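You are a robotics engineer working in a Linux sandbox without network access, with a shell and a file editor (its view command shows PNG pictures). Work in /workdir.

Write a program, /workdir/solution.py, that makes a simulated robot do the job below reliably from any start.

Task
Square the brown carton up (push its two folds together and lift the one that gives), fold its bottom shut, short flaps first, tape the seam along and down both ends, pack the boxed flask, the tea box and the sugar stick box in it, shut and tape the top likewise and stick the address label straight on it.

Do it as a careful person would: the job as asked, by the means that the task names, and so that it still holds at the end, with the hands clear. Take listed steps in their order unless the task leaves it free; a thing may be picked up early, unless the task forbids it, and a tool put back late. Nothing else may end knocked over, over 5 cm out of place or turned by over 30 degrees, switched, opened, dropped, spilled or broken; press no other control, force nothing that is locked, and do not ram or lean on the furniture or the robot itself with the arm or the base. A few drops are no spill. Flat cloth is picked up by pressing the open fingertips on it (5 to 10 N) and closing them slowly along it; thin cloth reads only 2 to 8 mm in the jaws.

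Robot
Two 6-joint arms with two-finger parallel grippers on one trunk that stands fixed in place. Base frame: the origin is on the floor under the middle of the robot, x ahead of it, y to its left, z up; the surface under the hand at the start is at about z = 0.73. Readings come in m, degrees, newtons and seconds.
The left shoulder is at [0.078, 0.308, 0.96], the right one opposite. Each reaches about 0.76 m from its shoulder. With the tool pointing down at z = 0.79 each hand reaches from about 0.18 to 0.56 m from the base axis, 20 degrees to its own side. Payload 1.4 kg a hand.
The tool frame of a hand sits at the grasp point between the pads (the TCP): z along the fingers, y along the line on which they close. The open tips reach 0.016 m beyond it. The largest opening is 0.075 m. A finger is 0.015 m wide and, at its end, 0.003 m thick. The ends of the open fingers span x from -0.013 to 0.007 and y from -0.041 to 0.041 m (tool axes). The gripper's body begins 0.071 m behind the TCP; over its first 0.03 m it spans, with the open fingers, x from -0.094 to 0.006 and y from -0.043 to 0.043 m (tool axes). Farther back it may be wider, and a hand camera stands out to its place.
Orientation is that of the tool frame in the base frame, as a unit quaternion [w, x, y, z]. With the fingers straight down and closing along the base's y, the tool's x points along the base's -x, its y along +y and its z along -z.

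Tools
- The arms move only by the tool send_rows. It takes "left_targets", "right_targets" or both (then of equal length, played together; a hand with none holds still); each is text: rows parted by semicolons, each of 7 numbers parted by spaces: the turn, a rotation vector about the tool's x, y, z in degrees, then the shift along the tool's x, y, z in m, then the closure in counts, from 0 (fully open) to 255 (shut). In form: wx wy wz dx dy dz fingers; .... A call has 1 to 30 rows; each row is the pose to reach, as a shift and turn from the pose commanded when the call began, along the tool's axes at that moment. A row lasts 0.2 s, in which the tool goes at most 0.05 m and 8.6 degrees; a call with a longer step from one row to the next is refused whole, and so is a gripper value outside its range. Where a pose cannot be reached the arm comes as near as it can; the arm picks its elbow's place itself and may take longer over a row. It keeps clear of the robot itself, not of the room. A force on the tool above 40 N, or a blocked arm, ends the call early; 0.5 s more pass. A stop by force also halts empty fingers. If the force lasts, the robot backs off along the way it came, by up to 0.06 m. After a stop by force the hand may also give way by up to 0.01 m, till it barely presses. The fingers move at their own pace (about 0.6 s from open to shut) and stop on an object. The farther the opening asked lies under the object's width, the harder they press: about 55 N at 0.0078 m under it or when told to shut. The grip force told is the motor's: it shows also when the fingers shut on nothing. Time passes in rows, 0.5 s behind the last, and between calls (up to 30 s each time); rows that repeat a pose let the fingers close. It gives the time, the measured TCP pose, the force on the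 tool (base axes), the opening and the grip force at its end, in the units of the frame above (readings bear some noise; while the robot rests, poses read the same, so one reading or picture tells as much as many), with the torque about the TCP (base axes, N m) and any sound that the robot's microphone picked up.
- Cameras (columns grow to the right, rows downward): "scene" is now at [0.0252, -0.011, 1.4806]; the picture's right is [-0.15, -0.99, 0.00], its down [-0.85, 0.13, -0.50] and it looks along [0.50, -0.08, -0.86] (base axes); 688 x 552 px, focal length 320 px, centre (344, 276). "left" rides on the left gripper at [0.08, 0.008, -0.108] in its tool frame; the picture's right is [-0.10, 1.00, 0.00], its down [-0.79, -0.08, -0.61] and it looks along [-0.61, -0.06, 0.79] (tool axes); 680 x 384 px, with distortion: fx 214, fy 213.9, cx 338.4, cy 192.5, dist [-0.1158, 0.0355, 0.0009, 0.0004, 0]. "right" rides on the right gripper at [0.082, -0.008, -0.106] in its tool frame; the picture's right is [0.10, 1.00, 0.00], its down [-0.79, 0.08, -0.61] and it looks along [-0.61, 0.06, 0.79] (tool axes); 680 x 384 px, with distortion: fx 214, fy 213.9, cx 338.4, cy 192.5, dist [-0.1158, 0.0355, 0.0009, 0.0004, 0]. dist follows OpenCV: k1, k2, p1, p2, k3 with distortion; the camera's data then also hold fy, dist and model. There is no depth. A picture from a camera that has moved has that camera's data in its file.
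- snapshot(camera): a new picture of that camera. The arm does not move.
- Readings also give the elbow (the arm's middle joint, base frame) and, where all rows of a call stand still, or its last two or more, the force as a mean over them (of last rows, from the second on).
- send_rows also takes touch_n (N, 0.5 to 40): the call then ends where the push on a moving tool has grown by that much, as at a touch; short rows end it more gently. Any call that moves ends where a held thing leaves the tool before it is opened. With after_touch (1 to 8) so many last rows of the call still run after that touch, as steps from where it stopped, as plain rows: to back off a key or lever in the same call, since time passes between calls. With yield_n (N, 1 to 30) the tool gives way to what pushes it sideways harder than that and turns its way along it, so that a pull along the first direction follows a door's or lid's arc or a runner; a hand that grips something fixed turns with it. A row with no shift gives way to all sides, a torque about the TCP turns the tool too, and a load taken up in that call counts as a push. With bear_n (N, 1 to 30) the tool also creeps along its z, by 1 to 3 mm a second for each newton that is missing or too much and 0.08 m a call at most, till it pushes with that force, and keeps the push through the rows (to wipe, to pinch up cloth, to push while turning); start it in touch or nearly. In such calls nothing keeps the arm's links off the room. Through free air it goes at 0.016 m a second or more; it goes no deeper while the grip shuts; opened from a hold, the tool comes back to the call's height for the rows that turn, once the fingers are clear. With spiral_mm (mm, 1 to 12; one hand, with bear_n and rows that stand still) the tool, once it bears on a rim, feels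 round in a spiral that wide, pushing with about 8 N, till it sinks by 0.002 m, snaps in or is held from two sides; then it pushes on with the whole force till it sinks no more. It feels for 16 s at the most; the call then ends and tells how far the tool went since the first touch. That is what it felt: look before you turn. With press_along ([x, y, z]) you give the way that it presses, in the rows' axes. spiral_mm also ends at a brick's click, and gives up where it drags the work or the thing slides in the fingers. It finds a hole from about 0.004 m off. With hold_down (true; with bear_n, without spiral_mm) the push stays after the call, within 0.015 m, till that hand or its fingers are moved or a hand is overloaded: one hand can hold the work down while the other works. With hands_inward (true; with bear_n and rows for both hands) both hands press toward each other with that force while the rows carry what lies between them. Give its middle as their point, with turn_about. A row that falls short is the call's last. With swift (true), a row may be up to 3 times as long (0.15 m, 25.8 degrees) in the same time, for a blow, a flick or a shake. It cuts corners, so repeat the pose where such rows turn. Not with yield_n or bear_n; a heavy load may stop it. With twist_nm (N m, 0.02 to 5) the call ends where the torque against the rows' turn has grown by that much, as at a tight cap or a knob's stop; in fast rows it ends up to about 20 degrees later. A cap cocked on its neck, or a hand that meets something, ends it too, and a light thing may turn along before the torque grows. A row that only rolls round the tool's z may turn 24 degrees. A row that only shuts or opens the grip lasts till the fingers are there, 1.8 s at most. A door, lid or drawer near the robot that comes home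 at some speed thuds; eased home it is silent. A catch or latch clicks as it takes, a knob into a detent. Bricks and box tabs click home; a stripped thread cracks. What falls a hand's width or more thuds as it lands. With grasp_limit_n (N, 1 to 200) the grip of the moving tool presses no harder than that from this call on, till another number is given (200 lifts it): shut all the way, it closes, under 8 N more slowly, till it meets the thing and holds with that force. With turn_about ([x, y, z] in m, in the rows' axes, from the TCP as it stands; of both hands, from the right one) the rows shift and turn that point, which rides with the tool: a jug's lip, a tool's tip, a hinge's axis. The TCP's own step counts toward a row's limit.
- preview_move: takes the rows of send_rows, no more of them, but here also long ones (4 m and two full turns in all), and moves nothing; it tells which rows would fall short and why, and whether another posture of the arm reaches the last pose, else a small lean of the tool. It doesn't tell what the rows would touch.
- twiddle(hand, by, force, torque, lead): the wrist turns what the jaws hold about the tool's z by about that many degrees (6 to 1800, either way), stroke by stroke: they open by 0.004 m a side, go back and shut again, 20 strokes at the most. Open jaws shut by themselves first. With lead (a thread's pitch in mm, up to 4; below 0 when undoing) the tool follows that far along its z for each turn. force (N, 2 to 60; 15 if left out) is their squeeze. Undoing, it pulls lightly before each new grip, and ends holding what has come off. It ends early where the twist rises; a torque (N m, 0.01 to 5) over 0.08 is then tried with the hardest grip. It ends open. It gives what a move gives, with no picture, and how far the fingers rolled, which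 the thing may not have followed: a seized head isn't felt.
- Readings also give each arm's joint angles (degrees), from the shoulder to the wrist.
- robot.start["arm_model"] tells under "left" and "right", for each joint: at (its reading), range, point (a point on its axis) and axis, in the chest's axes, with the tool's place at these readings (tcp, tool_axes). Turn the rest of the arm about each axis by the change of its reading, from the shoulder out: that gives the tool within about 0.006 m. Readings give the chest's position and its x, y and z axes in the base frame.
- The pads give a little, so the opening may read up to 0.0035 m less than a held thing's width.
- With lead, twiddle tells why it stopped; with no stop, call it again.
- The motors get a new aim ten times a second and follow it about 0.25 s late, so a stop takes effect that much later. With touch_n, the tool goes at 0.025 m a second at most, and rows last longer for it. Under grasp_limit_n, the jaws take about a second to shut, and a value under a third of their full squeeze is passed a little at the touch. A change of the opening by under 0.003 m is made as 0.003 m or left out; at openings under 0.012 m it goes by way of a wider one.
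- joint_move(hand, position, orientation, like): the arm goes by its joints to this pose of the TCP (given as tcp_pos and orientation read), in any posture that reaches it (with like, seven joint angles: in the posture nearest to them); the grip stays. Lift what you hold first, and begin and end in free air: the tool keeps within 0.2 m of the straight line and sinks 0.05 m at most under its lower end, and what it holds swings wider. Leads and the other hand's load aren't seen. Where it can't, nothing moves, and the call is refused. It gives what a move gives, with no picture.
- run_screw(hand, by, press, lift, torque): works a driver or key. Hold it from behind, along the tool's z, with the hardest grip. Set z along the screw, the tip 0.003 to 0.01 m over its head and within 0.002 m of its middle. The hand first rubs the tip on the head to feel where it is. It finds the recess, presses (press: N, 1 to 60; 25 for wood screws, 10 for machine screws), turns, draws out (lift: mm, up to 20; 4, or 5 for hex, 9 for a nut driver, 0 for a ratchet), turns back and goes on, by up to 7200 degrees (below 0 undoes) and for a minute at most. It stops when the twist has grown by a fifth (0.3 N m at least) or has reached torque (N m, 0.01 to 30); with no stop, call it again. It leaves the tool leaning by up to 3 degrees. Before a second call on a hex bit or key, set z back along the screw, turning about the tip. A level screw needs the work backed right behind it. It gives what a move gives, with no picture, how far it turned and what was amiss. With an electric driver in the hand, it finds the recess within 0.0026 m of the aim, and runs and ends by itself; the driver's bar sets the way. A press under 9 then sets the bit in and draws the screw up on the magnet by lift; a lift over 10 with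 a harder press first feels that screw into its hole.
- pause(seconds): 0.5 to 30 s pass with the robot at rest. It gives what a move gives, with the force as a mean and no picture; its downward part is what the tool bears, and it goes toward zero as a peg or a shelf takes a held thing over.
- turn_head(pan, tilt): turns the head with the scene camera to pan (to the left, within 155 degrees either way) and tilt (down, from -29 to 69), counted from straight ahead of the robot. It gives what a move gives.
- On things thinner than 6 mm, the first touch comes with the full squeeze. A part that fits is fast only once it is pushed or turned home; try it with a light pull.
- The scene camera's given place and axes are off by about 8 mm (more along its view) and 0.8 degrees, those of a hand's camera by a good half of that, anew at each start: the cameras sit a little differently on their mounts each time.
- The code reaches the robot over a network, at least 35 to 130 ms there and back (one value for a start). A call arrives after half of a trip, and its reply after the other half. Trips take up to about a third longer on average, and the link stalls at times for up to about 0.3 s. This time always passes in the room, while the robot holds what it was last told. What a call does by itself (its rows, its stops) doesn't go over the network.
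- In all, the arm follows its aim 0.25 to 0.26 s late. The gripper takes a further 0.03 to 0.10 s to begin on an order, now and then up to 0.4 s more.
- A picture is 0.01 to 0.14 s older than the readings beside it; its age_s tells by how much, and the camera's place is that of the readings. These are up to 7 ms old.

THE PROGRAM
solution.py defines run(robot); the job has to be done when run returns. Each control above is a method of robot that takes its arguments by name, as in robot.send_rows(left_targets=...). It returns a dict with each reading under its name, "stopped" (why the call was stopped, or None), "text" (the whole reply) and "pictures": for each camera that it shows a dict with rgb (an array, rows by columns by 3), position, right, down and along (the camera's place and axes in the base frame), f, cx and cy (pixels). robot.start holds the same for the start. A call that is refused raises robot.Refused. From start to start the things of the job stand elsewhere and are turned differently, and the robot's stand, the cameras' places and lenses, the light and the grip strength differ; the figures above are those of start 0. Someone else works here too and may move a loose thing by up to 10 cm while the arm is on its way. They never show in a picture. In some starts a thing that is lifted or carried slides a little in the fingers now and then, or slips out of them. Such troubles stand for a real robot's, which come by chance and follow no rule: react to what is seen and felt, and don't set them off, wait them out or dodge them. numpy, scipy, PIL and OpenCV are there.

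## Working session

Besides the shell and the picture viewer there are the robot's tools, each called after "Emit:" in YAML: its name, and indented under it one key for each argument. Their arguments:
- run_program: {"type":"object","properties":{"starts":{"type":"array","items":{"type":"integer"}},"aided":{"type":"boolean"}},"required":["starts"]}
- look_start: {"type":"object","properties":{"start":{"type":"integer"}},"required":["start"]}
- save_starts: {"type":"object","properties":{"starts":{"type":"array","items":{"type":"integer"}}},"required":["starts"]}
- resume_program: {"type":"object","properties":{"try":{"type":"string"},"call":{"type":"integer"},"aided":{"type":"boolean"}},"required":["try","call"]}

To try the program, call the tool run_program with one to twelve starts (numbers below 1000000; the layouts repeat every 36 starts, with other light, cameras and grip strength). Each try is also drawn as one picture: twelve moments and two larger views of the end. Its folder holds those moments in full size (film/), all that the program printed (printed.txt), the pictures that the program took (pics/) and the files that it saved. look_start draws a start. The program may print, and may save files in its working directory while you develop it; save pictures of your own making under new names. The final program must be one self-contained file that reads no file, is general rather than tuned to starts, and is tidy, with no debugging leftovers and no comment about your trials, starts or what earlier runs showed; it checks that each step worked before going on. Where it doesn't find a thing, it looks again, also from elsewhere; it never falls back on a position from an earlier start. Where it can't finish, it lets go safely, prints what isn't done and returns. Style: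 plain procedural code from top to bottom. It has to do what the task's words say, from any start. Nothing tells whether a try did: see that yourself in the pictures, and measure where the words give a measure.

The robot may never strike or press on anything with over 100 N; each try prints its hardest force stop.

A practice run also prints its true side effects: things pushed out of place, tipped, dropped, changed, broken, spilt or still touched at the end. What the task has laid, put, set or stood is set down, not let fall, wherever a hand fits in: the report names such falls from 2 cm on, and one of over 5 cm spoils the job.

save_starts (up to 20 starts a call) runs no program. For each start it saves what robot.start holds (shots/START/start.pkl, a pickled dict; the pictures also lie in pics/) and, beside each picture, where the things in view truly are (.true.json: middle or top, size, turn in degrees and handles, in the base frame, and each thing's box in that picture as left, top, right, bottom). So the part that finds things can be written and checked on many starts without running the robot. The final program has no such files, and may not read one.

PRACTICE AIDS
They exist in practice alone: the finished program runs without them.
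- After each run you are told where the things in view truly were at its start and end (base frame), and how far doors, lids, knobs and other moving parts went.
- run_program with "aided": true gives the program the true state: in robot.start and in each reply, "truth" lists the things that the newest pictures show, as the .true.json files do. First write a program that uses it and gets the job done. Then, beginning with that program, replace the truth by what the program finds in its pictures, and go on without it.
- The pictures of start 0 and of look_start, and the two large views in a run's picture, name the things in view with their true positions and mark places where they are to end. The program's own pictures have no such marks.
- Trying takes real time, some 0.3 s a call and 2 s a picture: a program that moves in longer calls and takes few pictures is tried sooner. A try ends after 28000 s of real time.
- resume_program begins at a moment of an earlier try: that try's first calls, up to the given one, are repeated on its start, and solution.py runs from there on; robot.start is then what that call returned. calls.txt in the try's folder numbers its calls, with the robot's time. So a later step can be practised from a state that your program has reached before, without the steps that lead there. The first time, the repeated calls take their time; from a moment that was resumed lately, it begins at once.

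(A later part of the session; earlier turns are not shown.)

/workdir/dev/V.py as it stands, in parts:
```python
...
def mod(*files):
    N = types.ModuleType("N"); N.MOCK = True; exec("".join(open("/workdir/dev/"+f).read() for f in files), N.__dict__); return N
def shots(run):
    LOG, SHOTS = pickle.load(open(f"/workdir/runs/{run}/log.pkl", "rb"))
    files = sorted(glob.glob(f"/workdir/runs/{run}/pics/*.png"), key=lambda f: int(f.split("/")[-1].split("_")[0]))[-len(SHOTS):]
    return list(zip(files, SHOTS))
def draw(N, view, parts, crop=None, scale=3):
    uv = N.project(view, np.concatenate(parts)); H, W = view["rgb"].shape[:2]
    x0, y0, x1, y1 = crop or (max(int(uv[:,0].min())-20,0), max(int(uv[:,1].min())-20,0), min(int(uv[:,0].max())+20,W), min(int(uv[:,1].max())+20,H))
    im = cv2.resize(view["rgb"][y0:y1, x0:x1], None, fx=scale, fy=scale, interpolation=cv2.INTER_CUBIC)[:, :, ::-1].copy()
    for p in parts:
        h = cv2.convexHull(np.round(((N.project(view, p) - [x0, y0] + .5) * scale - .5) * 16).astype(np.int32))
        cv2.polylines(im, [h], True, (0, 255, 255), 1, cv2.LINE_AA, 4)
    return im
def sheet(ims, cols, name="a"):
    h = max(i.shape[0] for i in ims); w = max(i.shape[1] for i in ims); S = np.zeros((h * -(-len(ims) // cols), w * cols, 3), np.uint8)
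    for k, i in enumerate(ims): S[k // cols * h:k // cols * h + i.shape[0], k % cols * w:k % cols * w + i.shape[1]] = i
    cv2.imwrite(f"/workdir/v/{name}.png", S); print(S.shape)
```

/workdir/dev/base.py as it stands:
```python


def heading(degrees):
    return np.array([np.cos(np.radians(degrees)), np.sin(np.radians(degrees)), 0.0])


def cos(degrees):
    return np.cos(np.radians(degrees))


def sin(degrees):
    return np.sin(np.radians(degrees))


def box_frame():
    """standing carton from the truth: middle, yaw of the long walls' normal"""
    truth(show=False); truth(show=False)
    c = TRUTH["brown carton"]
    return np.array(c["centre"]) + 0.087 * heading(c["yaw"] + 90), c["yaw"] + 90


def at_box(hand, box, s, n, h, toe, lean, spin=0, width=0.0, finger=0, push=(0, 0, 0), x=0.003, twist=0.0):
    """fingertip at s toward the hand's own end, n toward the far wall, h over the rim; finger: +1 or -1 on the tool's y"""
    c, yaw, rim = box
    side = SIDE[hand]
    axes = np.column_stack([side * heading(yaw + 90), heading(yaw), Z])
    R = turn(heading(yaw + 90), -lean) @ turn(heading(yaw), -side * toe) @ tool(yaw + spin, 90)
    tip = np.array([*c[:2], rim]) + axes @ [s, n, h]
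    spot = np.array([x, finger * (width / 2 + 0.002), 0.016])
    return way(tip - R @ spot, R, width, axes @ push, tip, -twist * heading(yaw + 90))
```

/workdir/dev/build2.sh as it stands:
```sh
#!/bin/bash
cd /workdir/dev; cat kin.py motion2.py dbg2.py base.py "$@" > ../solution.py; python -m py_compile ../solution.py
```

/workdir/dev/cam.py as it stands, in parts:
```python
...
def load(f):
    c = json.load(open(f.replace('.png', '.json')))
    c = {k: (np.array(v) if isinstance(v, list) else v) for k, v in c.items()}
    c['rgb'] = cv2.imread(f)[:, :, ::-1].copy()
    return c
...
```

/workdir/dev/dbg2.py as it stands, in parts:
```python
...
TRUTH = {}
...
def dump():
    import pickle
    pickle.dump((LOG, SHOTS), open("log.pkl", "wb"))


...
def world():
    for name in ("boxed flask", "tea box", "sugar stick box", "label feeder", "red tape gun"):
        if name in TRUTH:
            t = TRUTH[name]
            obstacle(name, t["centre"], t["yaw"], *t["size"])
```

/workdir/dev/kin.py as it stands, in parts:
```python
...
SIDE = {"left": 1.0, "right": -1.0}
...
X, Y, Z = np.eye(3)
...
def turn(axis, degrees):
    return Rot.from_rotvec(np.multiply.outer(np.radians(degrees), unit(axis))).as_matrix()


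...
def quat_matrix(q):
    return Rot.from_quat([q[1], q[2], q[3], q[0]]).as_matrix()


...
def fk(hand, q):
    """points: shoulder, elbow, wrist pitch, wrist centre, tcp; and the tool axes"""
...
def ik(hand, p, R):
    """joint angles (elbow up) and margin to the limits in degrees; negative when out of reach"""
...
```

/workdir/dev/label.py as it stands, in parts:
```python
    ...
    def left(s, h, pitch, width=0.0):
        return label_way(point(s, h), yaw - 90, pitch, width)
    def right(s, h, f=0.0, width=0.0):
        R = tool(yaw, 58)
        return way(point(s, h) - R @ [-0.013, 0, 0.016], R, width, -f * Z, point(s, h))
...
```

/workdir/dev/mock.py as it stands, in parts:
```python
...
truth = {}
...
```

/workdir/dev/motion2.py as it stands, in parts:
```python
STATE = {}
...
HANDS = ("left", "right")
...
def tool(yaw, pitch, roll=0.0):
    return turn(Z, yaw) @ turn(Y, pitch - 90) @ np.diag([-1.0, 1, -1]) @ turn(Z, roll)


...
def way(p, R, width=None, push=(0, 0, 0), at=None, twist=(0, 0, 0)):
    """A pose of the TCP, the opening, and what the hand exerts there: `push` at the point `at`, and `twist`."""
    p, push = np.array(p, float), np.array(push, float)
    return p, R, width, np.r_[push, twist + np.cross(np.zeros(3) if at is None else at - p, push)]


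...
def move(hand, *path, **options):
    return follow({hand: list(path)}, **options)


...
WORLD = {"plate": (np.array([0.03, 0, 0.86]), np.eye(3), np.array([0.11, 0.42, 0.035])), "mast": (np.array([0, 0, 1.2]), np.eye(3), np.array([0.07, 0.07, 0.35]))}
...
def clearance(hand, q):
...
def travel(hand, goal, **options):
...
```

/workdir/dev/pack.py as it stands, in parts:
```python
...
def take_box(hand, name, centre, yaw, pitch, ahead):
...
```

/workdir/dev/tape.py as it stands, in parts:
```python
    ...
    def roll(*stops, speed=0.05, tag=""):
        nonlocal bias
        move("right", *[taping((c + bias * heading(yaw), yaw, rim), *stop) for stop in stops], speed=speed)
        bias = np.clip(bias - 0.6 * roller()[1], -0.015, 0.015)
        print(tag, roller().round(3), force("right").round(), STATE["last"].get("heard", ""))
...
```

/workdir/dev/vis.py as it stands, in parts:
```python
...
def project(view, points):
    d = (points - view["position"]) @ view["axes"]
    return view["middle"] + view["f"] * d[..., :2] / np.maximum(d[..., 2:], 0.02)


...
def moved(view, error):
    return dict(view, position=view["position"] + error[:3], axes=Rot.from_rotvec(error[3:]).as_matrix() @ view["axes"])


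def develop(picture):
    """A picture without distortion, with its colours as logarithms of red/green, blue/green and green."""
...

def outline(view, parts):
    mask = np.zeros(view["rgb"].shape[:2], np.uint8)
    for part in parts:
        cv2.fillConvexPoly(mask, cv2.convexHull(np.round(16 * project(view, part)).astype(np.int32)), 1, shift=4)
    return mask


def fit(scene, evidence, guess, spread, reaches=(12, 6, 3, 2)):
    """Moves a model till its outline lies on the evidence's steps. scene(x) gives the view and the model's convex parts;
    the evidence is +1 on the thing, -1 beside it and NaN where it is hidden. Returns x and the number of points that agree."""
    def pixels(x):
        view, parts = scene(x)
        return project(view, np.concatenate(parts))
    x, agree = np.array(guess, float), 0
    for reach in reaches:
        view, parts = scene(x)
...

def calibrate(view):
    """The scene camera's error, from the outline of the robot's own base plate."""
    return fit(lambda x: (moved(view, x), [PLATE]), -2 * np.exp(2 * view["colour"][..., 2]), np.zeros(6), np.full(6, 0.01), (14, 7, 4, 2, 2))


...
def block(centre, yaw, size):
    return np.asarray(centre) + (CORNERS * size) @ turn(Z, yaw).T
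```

View /workdir/v/h3.png

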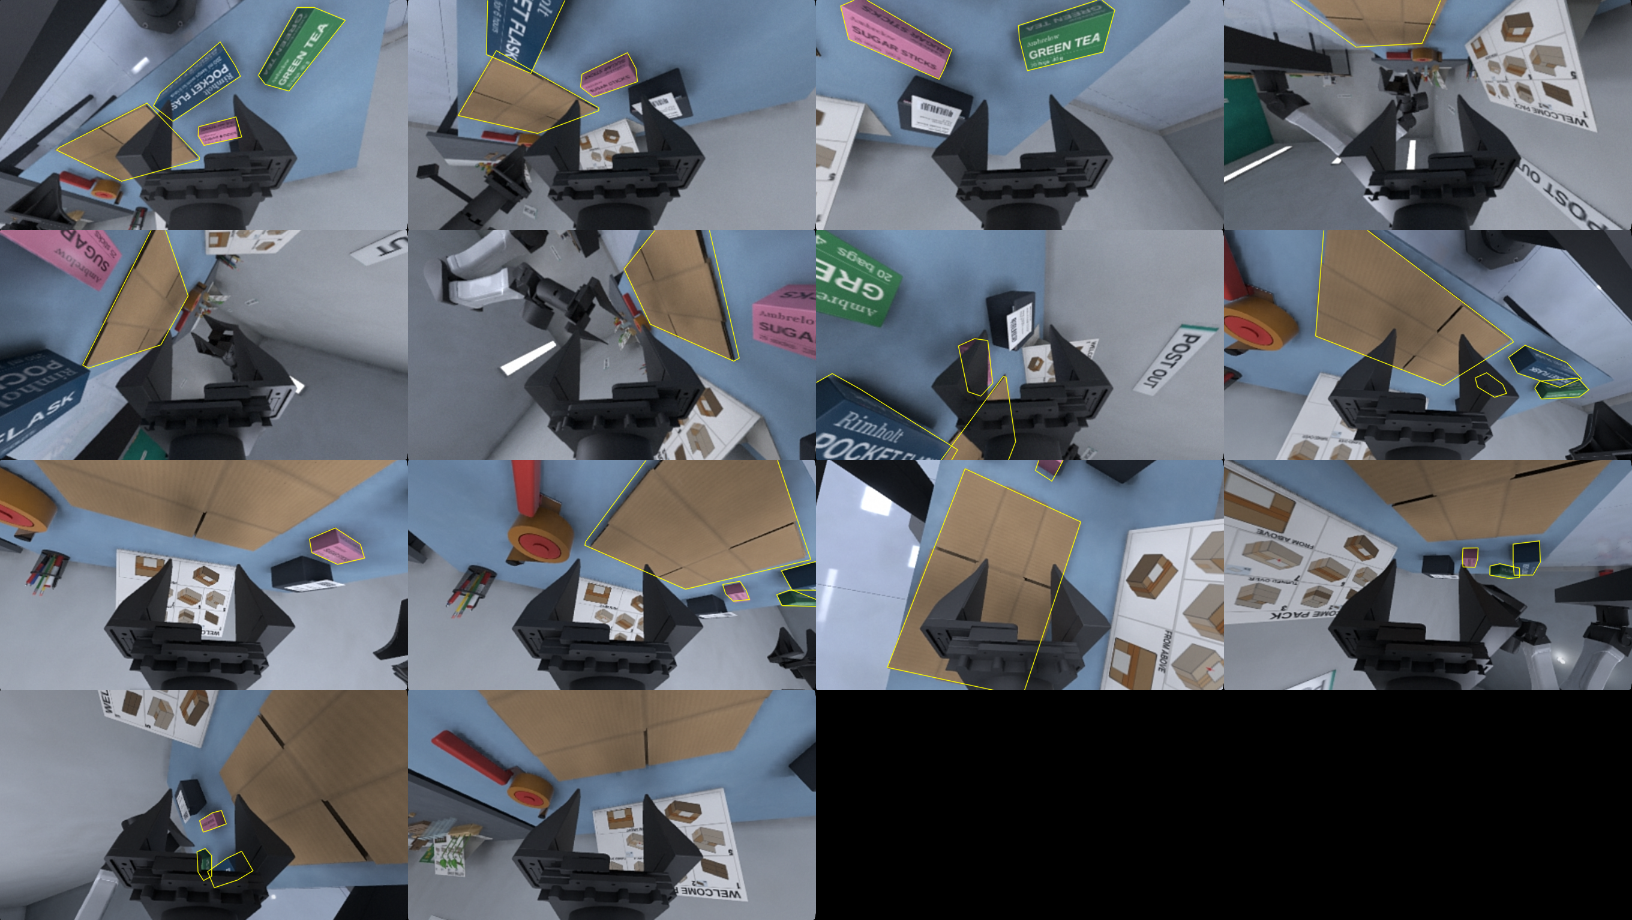

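```bash
cd /workdir/dev; python - <<'E'
from V import *
N = mod("kin.py","base.py","vis.py")
ims=[]
for s,h in((3,'left'),(0,'right'),(9,'left'),(19,'right')):
    f=f'../runs/083_start{s}/pics/'; 
    S=shots(f'083_start{s}'); f,(cam,last,seen)=[x for x in S if x[1][0]==h][2]
    c=load(f); v=N.develop(c)
    p=np.array(last[h+"_tcp_pos"]); R=N.quat_matrix(last[h+"_orientation"])
    print(s,h,R.T@(v["position"]-p),c['f'],c['fy'],c['cx'],c['cy'],c['dist'],last[h+'_opening']); print((R.T@v["axes"]).T.ravel().round(3))
    im=cv2.resize(v["rgb"][130:330,180:500,::-1],None,fx=2.5,fy=2.5,interpolation=cv2.INTER_CUBIC); im=np.clip(255*(im/255.)**.6,0,255).astype(np.uint8)
    for y in(-1,1):
        for P in([.007,y*.0375,.016],[-.013,y*.0375,.016],[.007,y*.0375,-.055],[.007,y*.041,.016]):
            uv=(N.project(v,p+R@P)-[180,130]+.5)*2.5-.5; cv2.circle(im,tuple(np.round(uv).astype(int).tolist()),2,(0,255,255),-1)
    ims.append(im)
sheet(ims,2)
E
```

```text
3 left [ 0.0807  0.007  -0.1086] 214.0 213.9 338.4 192.5 [-0.1158  0.0355  0.0009  0.0004  0.    ] 0.075
[-0.097  0.995  0.002 -0.785 -0.076 -0.614 -0.611 -0.061  0.789]
0 right [ 0.0817 -0.0077 -0.1066] 214.0 213.9 338.4 192.5 [-0.1158  0.0355  0.0009  0.0004  0.    ] 0.0749
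[ 0.096  0.995 -0.    -0.787  0.076 -0.612 -0.609  0.059  0.791]
9 left [ 0.08    0.0068 -0.1084] 214.0 213.9 338.4 192.5 [-0.1158  0.0355  0.0009  0.0004  0.    ] 0.0751
[-0.099  0.995 -0.    -0.786 -0.078 -0.613 -0.61  -0.06   0.79 ]
19 right [ 0.08   -0.0079 -0.1078] 214.0 213.9 338.4 192.5 [-0.1158  0.0355  0.0009  0.0004  0.    ] 0.075
[ 0.096  0.995 -0.002 -0.786  0.075 -0.613 -0.61   0.06   0.79 ]
(1000, 1600, 3)
```

View /workdir/v/a.png

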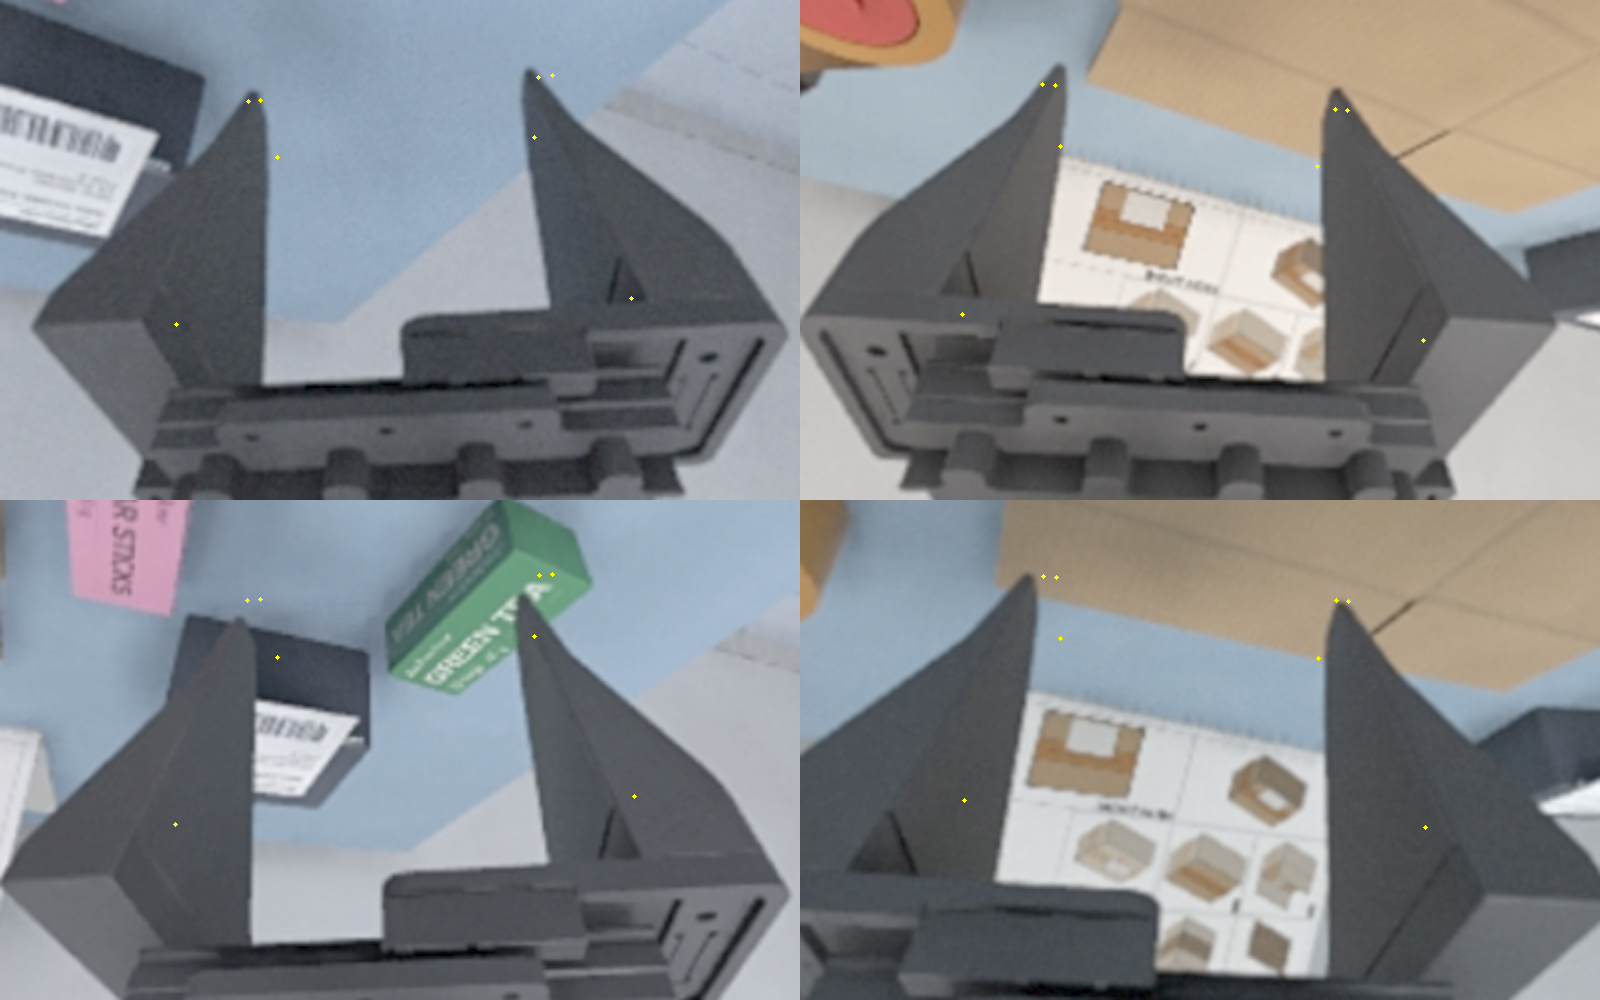

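```bash
cd /workdir/dev; cat > fingers.py <<'E'
from V import *
N = mod("kin.py","base.py","vis.py")
data=[]
for s in range(36):
    st=pickle.load(open(f'../shots/{s}/start.pkl','rb'))
    for h in("left","right"):
        c=load(f'../shots/{s}/pics/000_{h}.png'); v=N.develop(c)
        p=np.array(st[h+"_tcp_pos"]); R=N.quat_matrix(st[h+"_orientation"])
        v=dict(v,position=R.T@(v["position"]-p),axes=R.T@v["axes"])
        g=np.log(cv2.GaussianBlur(v["rgb"].astype(np.float32).mean(2),(0,0),.7)+1)
        dark=np.median(g[300:330,300:380]); 
        data.append((s,h,v,g-dark))
pickle.dump([(s,h,{k:v[k] for k in("position","axes","f","middle")},g.astype(np.float16)) for s,h,v,g in data],open('/tmp/fing.pkl','wb'))
for h in("left","right"):
    P=np.array([v["position"] for s,hh,v,g in data if hh==h]); print(P.mean(0),P.std(0))
    M=np.mean([np.clip(g,0.2,0.7) for s,hh,v,g in data if hh==h],0)
    cv2.imwrite(f'/tmp/{h}.png',cv2.resize(((M[130:330,150:530]-.2)*500).astype(np.uint8),None,fx=2,fy=2))
sheet([cv2.imread('/tmp/left.png'),cv2.imread('/tmp/right.png')],2)
print(pickle.load(open('../shots/0/start.pkl','rb'))['pictures']['left'].keys())
E
python fingers.py
```

```text
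[ 0.0799  0.0076 -0.1085] [0.0009 0.0008 0.0002]
[ 0.0799 -0.0077 -0.108 ] [0.0004 0.0003 0.0003]
(400, 1520, 3)
dict_keys(['position', 'right', 'down', 'along', 'f', 'cx', 'cy', 'fy', 'dist', 'model', 'age_s', 'rgb'])
```

View /workdir/v/a.png

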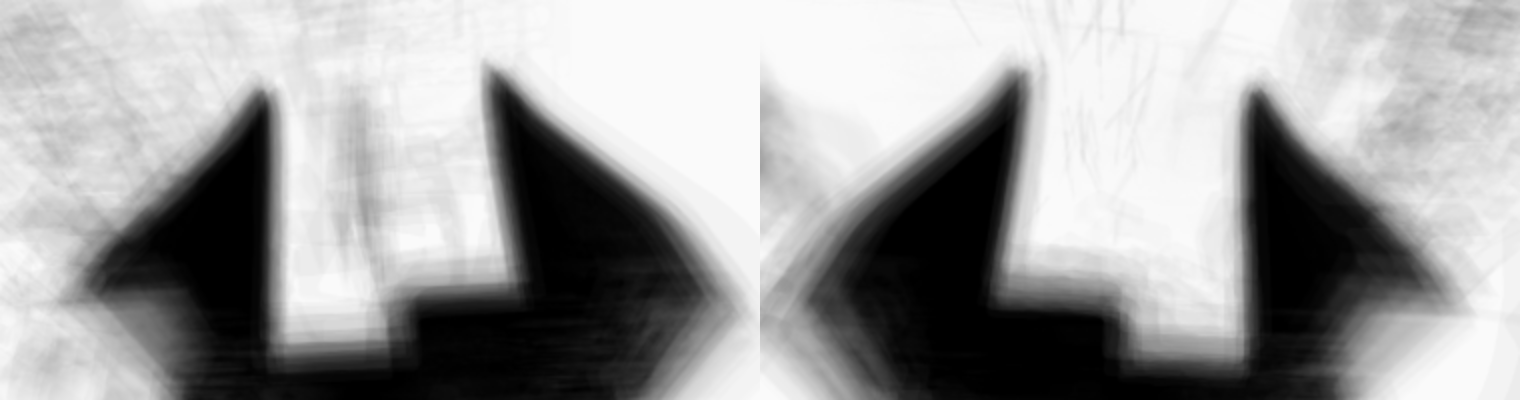

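```bash
cd /workdir/dev; cat > fingers2.py <<'E'
from V import *
from scipy.optimize import least_squares
from scipy.ndimage import map_coordinates
N = mod("kin.py","base.py","vis.py")
data=pickle.load(open('/tmp/fing.pkl','rb'))
v0=dict(data[0][2]); v0["position"]=np.array([.0799,.0076,-.1083])
def back(px,axis,val):
    u=np.array([px[0]/2+150,px[1]/2+130]); r=v0["axes"]@np.r_[(u-v0["middle"])/v0["f"],1]
    return v0["position"]+r*(val-v0["position"][axis])/r[axis],axis
V=[back((266,86),2,.016),back((258,90),2,.016),back((274,110),1,-.0375),back((277,340),1,-.0375),back((220,140),0,.007),back((72,298),0,.007),
   back((486,62),2,.016),back((494,63),2,.016),back((485,90),1,.0375),back((518,280),1,.0375),back((540,110),0,.007),back((680,212),0,.007),back((738,302),0,.007)]
P=np.array([p for p,a in V]); print(P)
IDX=[[0,1,2,3,4],[3,4,5],[6,7,8,9,10],[9,10,11,12]]
def parts(P,h): return [P[i]*[1,N.SIDE[h],1] for i in IDX]
def one(P,d):
    s,h,v,g=d; v=dict(v,rgb=np.zeros((384,680,3),np.uint8)); e=np.clip(1-np.exp(g.astype(np.float32)-.0)*0+-(np.clip(g.astype(np.float32),0.15,0.75)-.15)/.3,-1,1)
    return v,e,N.fit(lambda x:(N.moved(v,x),parts(P,h)),e,np.zeros(6),np.r_[np.full(3,.005),np.full(3,.003)],(24,16,10,5,3,2))
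free=np.ones(P.shape,bool)
for k,(p,a) in enumerate(V): free[k,a]=False
for it in range(3):
    R=[one(P,d) for d in data]; X=np.array([r[2][0] for r in R]); n=np.array([r[2][1] for r in R])
    print(np.percentile(n,[0,10,50,90]),(X[:,:3].mean(0)*1000).round(1),(X[:,:3].std(0)*1000).round(1),np.degrees(X[:,3:].std(0)).round(2))
    # shared vertices
    D=[]
    for (v,e,(x,m)),d in list(zip(R,data)):
        if m<np.median(n): continue
        def sc(y):
            Q=P.copy(); Q[free]+=y; return N.moved(v,x),parts(Q,d[1])
        D.append(N.fit(sc,e,np.zeros(free.sum()),np.full(free.sum(),.002),(4,3))[0])
    P[free]+=np.median(D,0)
    m=np.median([x[:3]*[1,N.SIDE[d[1]],1] for x,d in zip(X,data)],0); print('shift',m)
print(repr(P.round(4)))
ims=[]
for k in np.argsort(n)[[0,1,2,10,40,60]]:
    s,h,_,_=data[k]; v,e,(x,m)=R[k]; v=dict(v,rgb=N.develop(load(f'../shots/{s}/pics/000_{h}.png'))["rgb"]); ims.append(draw(N,N.moved(v,x),parts(P,h),(150,130,540,330),1.4))
sheet(ims,3)
E
python fingers2.py
```

```text
[[ 0.0045 -0.0376  0.016 ]
 [ 0.0032 -0.0408  0.016 ]
 [-0.006  -0.0375  0.0164]
 [-0.0547 -0.0375 -0.0421]
 [ 0.007  -0.0439 -0.0151]
 [ 0.007  -0.0602 -0.0621]
 [ 0.0064  0.037   0.016 ]
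 [ 0.0058  0.0397  0.016 ]
 [-0.0052  0.0375  0.0168]
 [-0.0347  0.0375 -0.0381]
 [ 0.007   0.0458 -0.0131]
 [ 0.007   0.0623 -0.0507]
 [ 0.007   0.0612 -0.07  ]]
[154.  170.1 192.5 214.9] [-0.4 -0.2  0.6] [3.9 4.9 4.2] [1.31 0.38 1.49]
shift [-0.0007  0.0013  0.0007]
[163.  185.1 204.  232.9] [-0.2 -0.5  0.2] [3.8 3.7 4.4] [1.15 0.32 1.29]
shift [-0.0002  0.0008 -0.0001]
[165.  186.1 204.  233.8] [-0.1 -0.2  0.1] [3.8 3.8 4.3] [1.17 0.31 1.24]
shift [-0.0002  0.0012 -0.    ]
array([[ 0.0044, -0.0387,  0.016 ],
       [ 0.0035, -0.0412,  0.016 ],
       [-0.0066, -0.0375,  0.0141],
       [-0.0465, -0.0375, -0.0329],
       [ 0.007 , -0.0431, -0.0148],
       [ 0.007 , -0.0612, -0.0631],
       [ 0.0067,  0.0375,  0.016 ],
       [ 0.0061,  0.0398,  0.016 ],
       [-0.0062,  0.0375,  0.0161],
       [-0.0328,  0.0375, -0.0385],
       [ 0.007 ,  0.0449, -0.0115],
       [ 0.007 ,  0.0613, -0.0484],
       [ 0.007 ,  0.0618, -0.0699]])
(560, 1638, 3)
```

View /workdir/v/a.png

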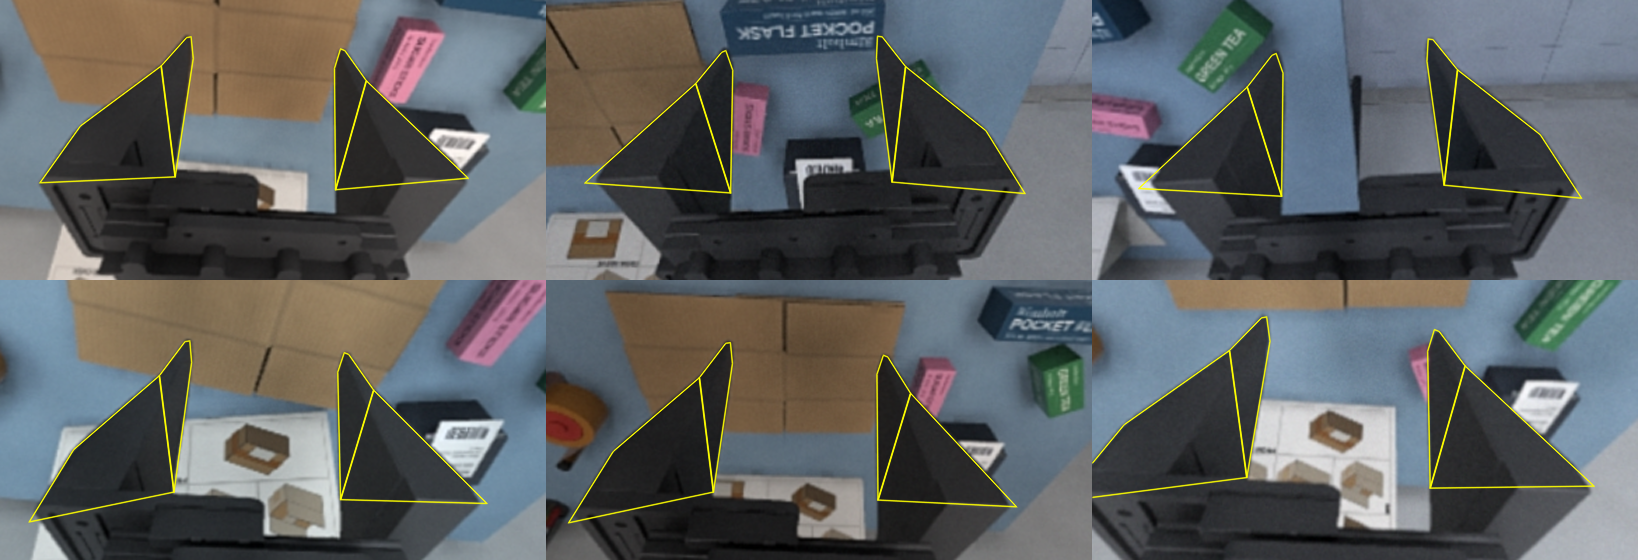

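```bash
cd /workdir/dev; python - <<'E'
src=open('vis.py').read()
a=src.index("def fit("); b=src.index("def calibrate")
new='''def edge_points(view, parts, evidence, reach):
    """Where the evidence steps down near the outline of the parts: the two corners of each edge, the place between
    them, the outward direction and the pixel."""
    uv, first, spots = project(view, np.concatenate(parts)), 0, [np.zeros((0, 3))]
    for part in parts:
        hull = first + cv2.convexHull(uv[first:first + len(part)].astype(np.float32), returnPoints=False)[:, 0]
        first += len(part)
        for i, j in zip(hull, np.roll(hull, -1)):
            count = min(int(np.linalg.norm(uv[j] - uv[i]) / 2.5), 60) if in_front(view, part) else 0
            spots.append(np.c_[np.full(count, i), np.full(count, j), (np.arange(count) + 0.5) / max(count, 1)])
    i, j, part = np.concatenate(spots).T
    i, j, part = i.astype(int), j.astype(int), part[:, None]
    along = (uv[j] - uv[i]) / np.linalg.norm(uv[j] - uv[i], axis=1)[:, None]
    out = along[:, ::-1] * [1, -1]
    at = uv[i] + part * (uv[j] - uv[i])
    inner = map_coordinates(outline(view, parts), (at + 1.8 * out).T[::-1], order=0, cval=1)
    i, j, part, along, out, at = (a[inner == 0] for a in (i, j, part, along, out, at))
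    offsets = np.arange(-reach - 2, reach + 2.1, 0.25)
    line = np.mean([map_coordinates(evidence, (at[:, None] + offsets[:, None] * out[:, None] + k * along[:, None]).T[::-1], order=1, cval=np.nan).T for k in (-1, 0, 1)], axis=0)
    step = np.nan_to_num(sum(line[:, 8 - k:len(offsets) - 8 - k] - line[:, 8 + k:len(offsets) - 8 + k] for k in (2, 4, 6, 8)) / 8)
    best = (step * (1 - 0.3 * (offsets[8:-8] / reach) ** 2)).argmax(1)
    keep = (step.max(1) > 0.3) & (best > 0) & (best < step.shape[1] - 1)
    return [a[keep] for a in (i, j, part, out, at + offsets[8 + best][:, None] * out)]


def fit(scenes, guess, spread, reaches=(12, 6, 3, 2)):
    """Moves a model till its outline lies on the steps of the evidence. scenes(x) gives, for each picture, the view, the model's
    convex parts and the evidence: +1 on the thing, -1 beside it and NaN where it is hidden. Returns x and how many points agree."""
    x, agree = np.array(guess, float), 0
    for reach in reaches:
        found = [edge_points(*scene, reach) for scene in scenes(x)]

        def misfit(x):
            gaps = []
            for (view, parts, _), (i, j, part, out, at) in zip(scenes(x), found):
                uv = project(view, np.concatenate(parts))
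                gaps.append(((uv[i] + part * (uv[j] - uv[i]) - at) * out).sum(1))
            return np.concatenate(gaps + [(x - guess) / spread])
        result = least_squares(misfit, x, x_scale=spread, loss="cauchy", f_scale=reach / 4, max_nfev=12, ftol=1e-3)
        x, agree = result.x, int((np.abs(result.fun[:-len(x)]) < 1).sum())
    return x, agree


'''
src=src[:a]+new+src[b:]
src=src.replace("return fit(lambda x: (moved(view, x), [PLATE]), -2 * np.exp(2 * view[\"colour\"][..., 2]), np","dark = -2 * np.exp(2 * view[\"colour\"][..., 2])\n    return fit(lambda x: [(moved(view, x), [PLATE], dark)], np")
src=src.replace('''def outline(view, parts):
    mask = np.zeros(view["rgb"].shape[:2], np.uint8)
    for part in parts:
        cv2''','''def in_front(view, points):
    return ((points - view["position"]) @ view["axes"][:, 2]).min() > 0.03


def outline(view, parts):
    mask = np.zeros(view["rgb"].shape[:2], np.uint8)
    for part in parts:
        if in_front(view, part):
            cv2''')
src=src.replace("PLATE =",'''FINGERS = np.array([[4.4, -38.7, 16], [3.5, -41.2, 16], [-6.6, -37.5, 14.1], [-46.5, -37.5, -32.9], [7, -43.1, -14.8], [7, -61.2, -63.1], [6.7, 37.5, 16],
                    [6.1, 39.8, 16], [-6.2, 37.5, 16.1], [-32.8, 37.5, -38.5], [7, 44.9, -11.5], [7, 61.3, -48.4], [7, 61.8, -69.9]]) / 1000
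PLATE =''',1)
open('vis.py','w').write(src)
E
cat > handerr.py <<'E'
from V import *
import sys,time
N = mod("kin.py","base.py","vis.py")
from scipy.spatial.transform import Rotation as Rot
def evidence(v):
    c=v["colour"]; r,b,l=c[...,0],c[...,1],c[...,2]
    d=lambda p:np.hypot(r-p[0],b-p[1])
    neutral=d((0.18,-0.12)); table=d((0,0))
    thing=np.minimum.reduce([d((-.27,-.46)),d((.63,.07)),d((.38,-.43))])
    e=np.clip((np.minimum(table,neutral)-thing)/0.2,-1,1)
    e=np.maximum(e,np.clip(np.minimum((-r-0.02)/0.06, (b+0.1)/0.05),-1,1)*(l<-0.15)-(l>=-0.15))
    dark=(l<-0.6)&(neutral<0.15)|(v["rgb"].sum(2)==0)
    e[cv2.dilate(dark.astype(np.uint8),np.ones((3,3)))>0]=np.nan
    return e
def local(v,p,R): return dict(v,position=R.T@(v["position"]-p),axes=R.T@v["axes"])
def placed(v,p,R): return dict(v,position=p+R@v["position"],axes=R@v["axes"])
def prepare(run,hand):
    S=shots(run); T={}
    for f,(cam,last,seen) in S: T.update(seen)
    parts=[N.block(T[n]["centre"],T[n]["yaw"],T[n]["size"]) for n in("boxed flask","tea box","sugar stick box")]
    c=T["brown carton"]; m=np.array(c["centre"])-0.085*N.heading(c["yaw"]+180); m[2]=0.7365
    for i in range(-2,3):
        for j in range(-1,2): parts.append(N.block(m+N.turn(N.Z,c["yaw"])@[i*.413/5,j*.273/3,0],c["yaw"],(0.413/5,0.273/3,0.011)))
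    V=[]
    for f,(cam,last,seen) in S:
        if cam!=hand: continue
        v=N.develop(load(f)); p=np.array(last[hand+"_tcp_pos"]); R=N.quat_matrix(last[hand+"_orientation"])
        V.append((local(v,p,R),N.ik(hand,p,R)[0],evidence(v),last))
    g=np.log(cv2.GaussianBlur(np.max([v["rgb"].mean(2) for v,*_ in V[:3]],0).astype(np.float32),(0,0),.7)+1); g-=np.median(g[300:330,300:380])
    e=1-(np.clip(g,.15,.75)-.15)/.3
    F=[N.FINGERS[i]*[1,N.SIDE[hand],1] for i in([0,1,2,3,4],[3,4,5],[6,7,8,9,10],[9,10,11,12])]
    x,n=N.fit(lambda x:[(N.moved(V[0][0],x),F,e)],np.zeros(6),np.r_[np.full(3,.005),np.full(3,.002)],(24,16,10,5,3,2))
    return parts,[(N.moved(v,x),q,e,last) for v,q,e,last in V],x,n
def at(hand,v,q):
    P,R=N.fk(hand,q); return placed(v,P[-1],R)
if __name__=="__main__":
  out={}
  for s in sys.argv[1:]:
    ims=[]
    for hand in("left","right"):
        parts,V,x,n=prepare(f'083_start{s}',hand); t=time.time()
        off,m=N.fit(lambda x:[(at(hand,v,q+x),parts,e) for v,q,e,_ in V],np.zeros(6),np.array([.5,.5,.5,2,2,2]),(24,16,10,6,3,2))
        print(s,hand,"mount",(x[:3]*1000).round(),n,"off",off.round(1),m,round(time.time()-t,1))
        for k,(v,q,e,last) in enumerate(V):
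            w=at(hand,v,q+off)
            y,n=N.fit(lambda x:[(N.moved(w,x),parts,e)],np.zeros(6),np.r_[np.full(3,.003),np.full(3,.01)],(6,3,2))
            P,R=N.fk(hand,q+off); tip=P[-1]+R@[-.003,0,.016]; true=w["position"]+y[:3]+Rot.from_rotvec(y[3:]).apply(tip-w["position"])
            P,R=N.fk(hand,q); tip0=P[-1]+R@[-.003,0,.016]
            print("   ",n,"tip",((true-tip0)*1000).round().astype(int),"res",((true-tip)*1000).round().astype(int),"rot",np.degrees(y[3:]).round(1))
            out[s,hand,k]=(q,true,Rot.from_rotvec(y[3:]).as_matrix()@N.fk(hand,q+off)[1],n)
            ims.append(draw(N,w,[p for p in parts if N.in_front(w,p)],(0,0,680,384),1))
    sheet([cv2.resize(i,None,fx=.6,fy=.6) for i in ims],4,"h"+s)
  pickle.dump(out,open('/tmp/handerr.pkl','wb'))
E
python handerr.py 0 3 9 19 27
```

```text
0 left mount [ 3. -1. -2.] 216 off [ 0.9 -1.3  1.7 -2.7  0.9 -2.3] 852 0.7
    298 tip [-2 -5  3] res [-4 -2  4] rot [ 0.4 -1.2  0.1]
    243 tip [-3 -4  7] res [-5 -1  4] rot [ 0.3 -1.7  0.5]
    178 tip [-11  -6   3] res [-14  -4   1] rot [ 1.5 -4.9  0.7]
    0 tip [-1 -6  5] res [0 0 0] rot [0. 0. 0.]
    272 tip [-8  1 11] res [-3  3 -2] rot [-0.7 -1.   0.4]
    208 tip [-7  1  0] res [-4  6  2] rot [ 0.4 -1.1  1. ]
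    244 tip [-12  -3  12] res [-8 -1  2] rot [ 0.6 -2.7  0.4]
0 right mount [ -1.   3. -11.] 164 off [-0.2 -3.2  3.4 -2.8  0.9 -4. ] 1065 0.7
    290 tip [-6 -4  2] res [-3  2  3] rot [-0.6 -0.5 -0.6]
    262 tip [-7 -4  4] res [-3  4 -1] rot [-0.4 -0.8 -0.8]
    249 tip [-8 -6  1] res [-4 -1 -5] rot [ 0.6 -0.  -0.6]
    218 tip [-2  0  6] res [5 3 2] rot [0.5 1.4 0.7]
    273 tip [-5 12  3] res [-3 17 -2] rot [-0.6  0.5 -0.9]
    174 tip [-13  -5  11] res [-5  2  0] rot [ 0.1 -1.7  0.1]
    219 tip [-7 -7 13] res [-2  0  7] rot [ 1.3  0.7 -0.1]
(920, 1632, 3)
3 left mount [  2.  -3. -10.] 175 off [-1.5  3.6 -5.7  6.6 -1.7 -2.4] 709 0.6
    435 tip [ 1 11  0] res [ 0  6 -6] rot [-0.7 -1.5 -0.5]
    238 tip [-1 10 -6] res [-5  4 -3] rot [-0.6 -1.3 -0. ]
    288 tip [-2  6 -4] res [ 0  0 -5] rot [-0.3 -2.  -0.6]
    0 tip [ 9  8 -8] res [0 0 0] rot [0. 0. 0.]
    127 tip [ 21   8 -18] res [ 2 10  2] rot [-0.6  0.7 -1.6]
    142 tip [ 7  7 13] res [-4  1 13] rot [ 1.5 -0.6 -0.1]
    77 tip [  4   9 -18] res [-11  12  -3] rot [-1.8 -4.6 -0.2]
3 right mount [ 3. -1. -1.] 208 off [ 0.8 -1.4  0.7  0.2  1.2 -4.2] 844 0.6
    310 tip [-4 -3  1] res [-3  1 -2] rot [-0.2 -1.4 -0.1]
    223 tip [-7  0  7] res [-5  2  3] rot [-1.   0.5 -0.5]
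    210 tip [-4 21  5] res [-4 21  0] rot [-0.5 -1.2 -0.7]
    237 tip [ 1 -1  9] res [ 8 -4  6] rot [1.9 0.9 1.5]
    235 tip [-2 12  4] res [-1 11  0] rot [-0.1 -1.  -0.6]
    178 tip [-10   6  10] res [-8  5  3] rot [-1.1 -2.5  0.6]
    197 tip [-10  -1   9] res [-6  0  3] rot [ 0.5  0.1 -0.2]
(920, 1632, 3)
9 left mount [5. 7. 0.] 212 off [-0.8 -0.  -0.1  2.9  0.1 -1.8] 773 0.7
    266 tip [-1 12 -1] res [ 5  0 -3] rot [0.3 0.2 0.7]
    264 tip [-5 12 -5] res [ 1  0 -2] rot [-0.6 -0.1 -0.3]
    237 tip [ -7   0 -10] res [  4 -10  -9] rot [ 1.1 -1.4  1.4]
    0 tip [-1  9 -5] res [0 0 0] rot [0. 0. 0.]
    139 tip [  2   3 -14] res [-1 -4 -4] rot [-0.5  0.8 -0.6]
    234 tip [4 8 7] res [5 1 8] rot [1.  1.3 0.4]
    135 tip [-4  4 -9] res [-2 -5 -3] rot [ 1.6 -1.6 -0.1]
9 right mount [-1. -7. -0.] 197 off [-1.7  1.9 -2.4  3.1 -2.7 -1.8] 895 0.7
    134 tip [-10  -5   3] res [-8 -5  1] rot [-1.3 -1.5 -0.3]
    209 tip [-15  -1  -1] res [-14   3   3] rot [-0.6 -0.8 -1.8]
    163 tip [ -3  11 -10] res [ 0 14 -9] rot [ 0.3 -2.1  0.1]
    174 tip [  7 -13   7] res [ 5 -7  2] rot [2.1 0.8 2.3]
    205 tip [-3 17 -7] res [-3 22 -6] rot [-0.2 -2.  -0.1]
    222 tip [  0  13 -19] res [ -6  14 -11] rot [ 0.6 -3.   0.9]
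    162 tip [-8 -8 -1] res [-4 -3  2] rot [ 0.6 -0.   0.7]
(920, 1632, 3)
19 left mount [-3.  2. -3.] 214 off [-0.2 -0.5  0.5  0.7  1.7 -1.5] 817 0.7
    302 tip [0 6 1] res [ 0 -3  0] rot [ 0.3 -0.8 -0.3]
    248 tip [-1  8  0] res [ 0 -1  0] rot [-0.1 -0.3 -0.1]
    121 tip [-10   9   6] res [-6  0  5] rot [-0.1 -0.   0.3]
    125 tip [ 4 -8  7] res [  1 -13  10] rot [ 0.9 -0.1  0.2]
    147 tip [ 1 10 -1] res [-2  4  0] rot [-0.9 -0.4 -1.1]
    212 tip [-2  4 -5] res [-3  1 -1] rot [ 0.4 -0.9 -0. ]
    224 tip [-4  6  2] res [-1 -3  0] rot [-0.2 -2.  -0.6]
19 right mount [-7.  3.  9.] 259 off [-0.5  1.3 -2.9  4.5  0.6 -0.9] 922 0.8
    295 tip [-9 -4 10] res [-5  1  2] rot [ 0.1 -1.1  0.4]
    227 tip [-5 -6  1] res [-3  0  1] rot [-0.3 -0.3 -0.8]
    211 tip [-13   6  10] res [-6  9  8] rot [-2.   0.3 -0.7]
    126 tip [ 2 -5 12] res [5 0 8] rot [-0.4 -0.1  1.8]
    234 tip [-8  7 -1] res [-7 13 -1] rot [-1.4 -1.6 -1.7]
    180 tip [-5  2 -5] res [-11   6   1] rot [-0.8 -3.5  0.4]
    203 tip [ 1 -7  1] res [ 7 -1 -2] rot [ 0.1  1.2 -0.4]
(920, 1632, 3)
27 left mount [ 2. -1. -7.] 193 off [-0.5  1.5 -3.   5.5  0.6  0.9] 638 0.7
    339 tip [ 0 14  0] res [ 4  5 -6] rot [-0.  -0.  -1.1]
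    246 tip [-5 11 -8] res [-1  2 -5] rot [ 0.4 -1.1 -1.3]
    262 tip [-5 -4  5] res [  2 -11   3] rot [2.9 1.9 0.1]
    120 tip [-3  8 -5] res [-3  2  2] rot [ 0.3 -0.2  1.1]
    111 tip [ 11   2 -14] res [2 0 4] rot [ 0.5 -0.1 -0.5]
    93 tip [ 2 13 11] res [ 0  9 11] rot [ 0.8 -0.1  0.4]
    97 tip [ 4  5 -9] res [1 2 1] rot [ 0.2 -0.7 -1. ]
27 right mount [  1.  -1. -10.] 162 off [ 0.6 -3.   1.8 -1.1  1.1 -0.3] 895 0.7
    193 tip [-2 -5  4] res [-1 -4 -1] rot [ 0.4 -0.9  0.1]
    248 tip [ 0  4 11] res [2 4 1] rot [-0.6  0.3 -0.4]
    204 tip [-3 -4 19] res [-2 -5  8] rot [-0.7 -0.7  0.3]
    171 tip [-6 -3  5] res [-4 -5 -4] rot [ 1.3 -1.5  0.3]
    268 tip [-11   9   5] res [-10   8  -5] rot [ 0.2 -1.5 -1.1]
    183 tip [ 2  4 25] res [ 7  5 14] rot [-2.6  2.1  1.3]
    222 tip [ 5 -8  9] res [ 7 -8 -2] rot [1.2 0.9 0.7]
(920, 1632, 3)
```

```bash
cd /workdir/dev
python - <<'E'
import json
for s in (0,3,9,19,27,22):
    T=json.load(open(f'../shots/{s}/pics/000_scene.true.json'))['things']
    print(s,[(t['name'][:5],t['centre'][:2],t['yaw']) for t in T if t['name'] in('tea box','sugar stick box','boxed flask')])
print([t for t in T if t['name']=='tea box'])
E
cat > ex42.py <<'E'


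def main(robot):
    robot.turn_head(pan=-10, tilt=58)
    WORLD["all"] = (np.array([0.6, 0, 0.73]), np.eye(3), np.array([0.4, 0.8, 0.04]))
    WORLD["leaf"] = (np.array([0.9, -0.2, 0.73]), np.eye(3), np.array([0.25, 0.3, 0.28]))
    for hand in HANDS:
        travel(hand, way([0.2, 0.56 * SIDE[hand], 1.02], tool(45 * SIDE[hand], 70), 0.075))
    truth(show=False); truth(show=False)
    world()
    del WORLD["all"]
    t = TRUTH["tea box"]
    yaw = (t["yaw"] + 20 + 90) % 180 - 110
    take_box("left", "tea box", np.array(t["centre"]), yaw, 70, 0.0)
    WORLD["all"] = (np.array([0.6, 0, 0.73]), np.eye(3), np.array([0.4, 0.8, 0.06]))
    truth(show=False); truth(show=False)
    chance = np.random.default_rng(1)
    data = []
    def note():
        r = STATE["last"]
        seen = [t for t in r.get("truth", []) if t["name"] == "tea box"]
        data.append(({k: v for k, v in r.items() if k not in ("pictures", "truth", "text")}, STATE["aim"]["left"], seen))
    k = 0
    while k < 14:
        p = chance.uniform([0.32, -0.08, 0.86], [0.52, 0.25, 0.98])
        R = tool(chance.uniform(-90, 20), chance.uniform(30, 85), chance.choice([0, 0, 50, -50, 90]))
        q, m = ik("left", p, R)
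        if m < 10 or clearance("left", q) < 0.03:
            continue
        k += 1
        travel("left", way(p, R, 0)); note()
        for j in (0, 4, 5, 3) if k <= 3 else (0,):
            for d in (5, 0, -5, 0):
                points, axes = fk("left", q + d * np.eye(6)[j] * (1 if j == 0 else 1.8))
                move("left", way(points[-1], axes, 0), speed=0.15); note()
    import pickle
    pickle.dump(data, open("data.pkl", "wb"))
E
./build2.sh pack.py ex42.py; python mock.py ../runs/083_start3
```

```text
0 [('boxed', [0.328, 0.045], -90.0), ('tea b', [0.43, 0.172], 1.0), ('sugar', [0.448, -0.028], 0.0)]
3 [('boxed', [0.322, 0.074], -85.0), ('tea b', [0.37, 0.254], 131.0), ('sugar', [0.48, 0.046], 77.0)]
9 [('boxed', [0.378, 0.195], -90.0), ('tea b', [0.504, 0.3], 173.0), ('sugar', [0.498, 0.122], 0.0)]
19 [('boxed', [0.329, 0.039], -86.0), ('tea b', [0.446, 0.152], 112.0), ('sugar', [0.445, -0.055], 18.0)]
27 [('boxed', [0.383, 0.253], -95.0), ('tea b', [0.497, 0.181], 115.0), ('sugar', [0.418, 0.049], 36.0)]
22 [('boxed', [0.38, 0.192], -95.0), ('tea b', [0.498, 0.166], -114.0), ('sugar', [0.627, 0.003], 144.0)]
[{'name': 'tea box', 'centre': [0.498, 0.166, 0.751], 'size': [0.115, 0.052, 0.042], 'yaw': -114.0, 'tilt': 0, 'foot_top_z': [0.73, 0.772], 'box': [234, 277, 286, 313]}]
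dry run ok
```

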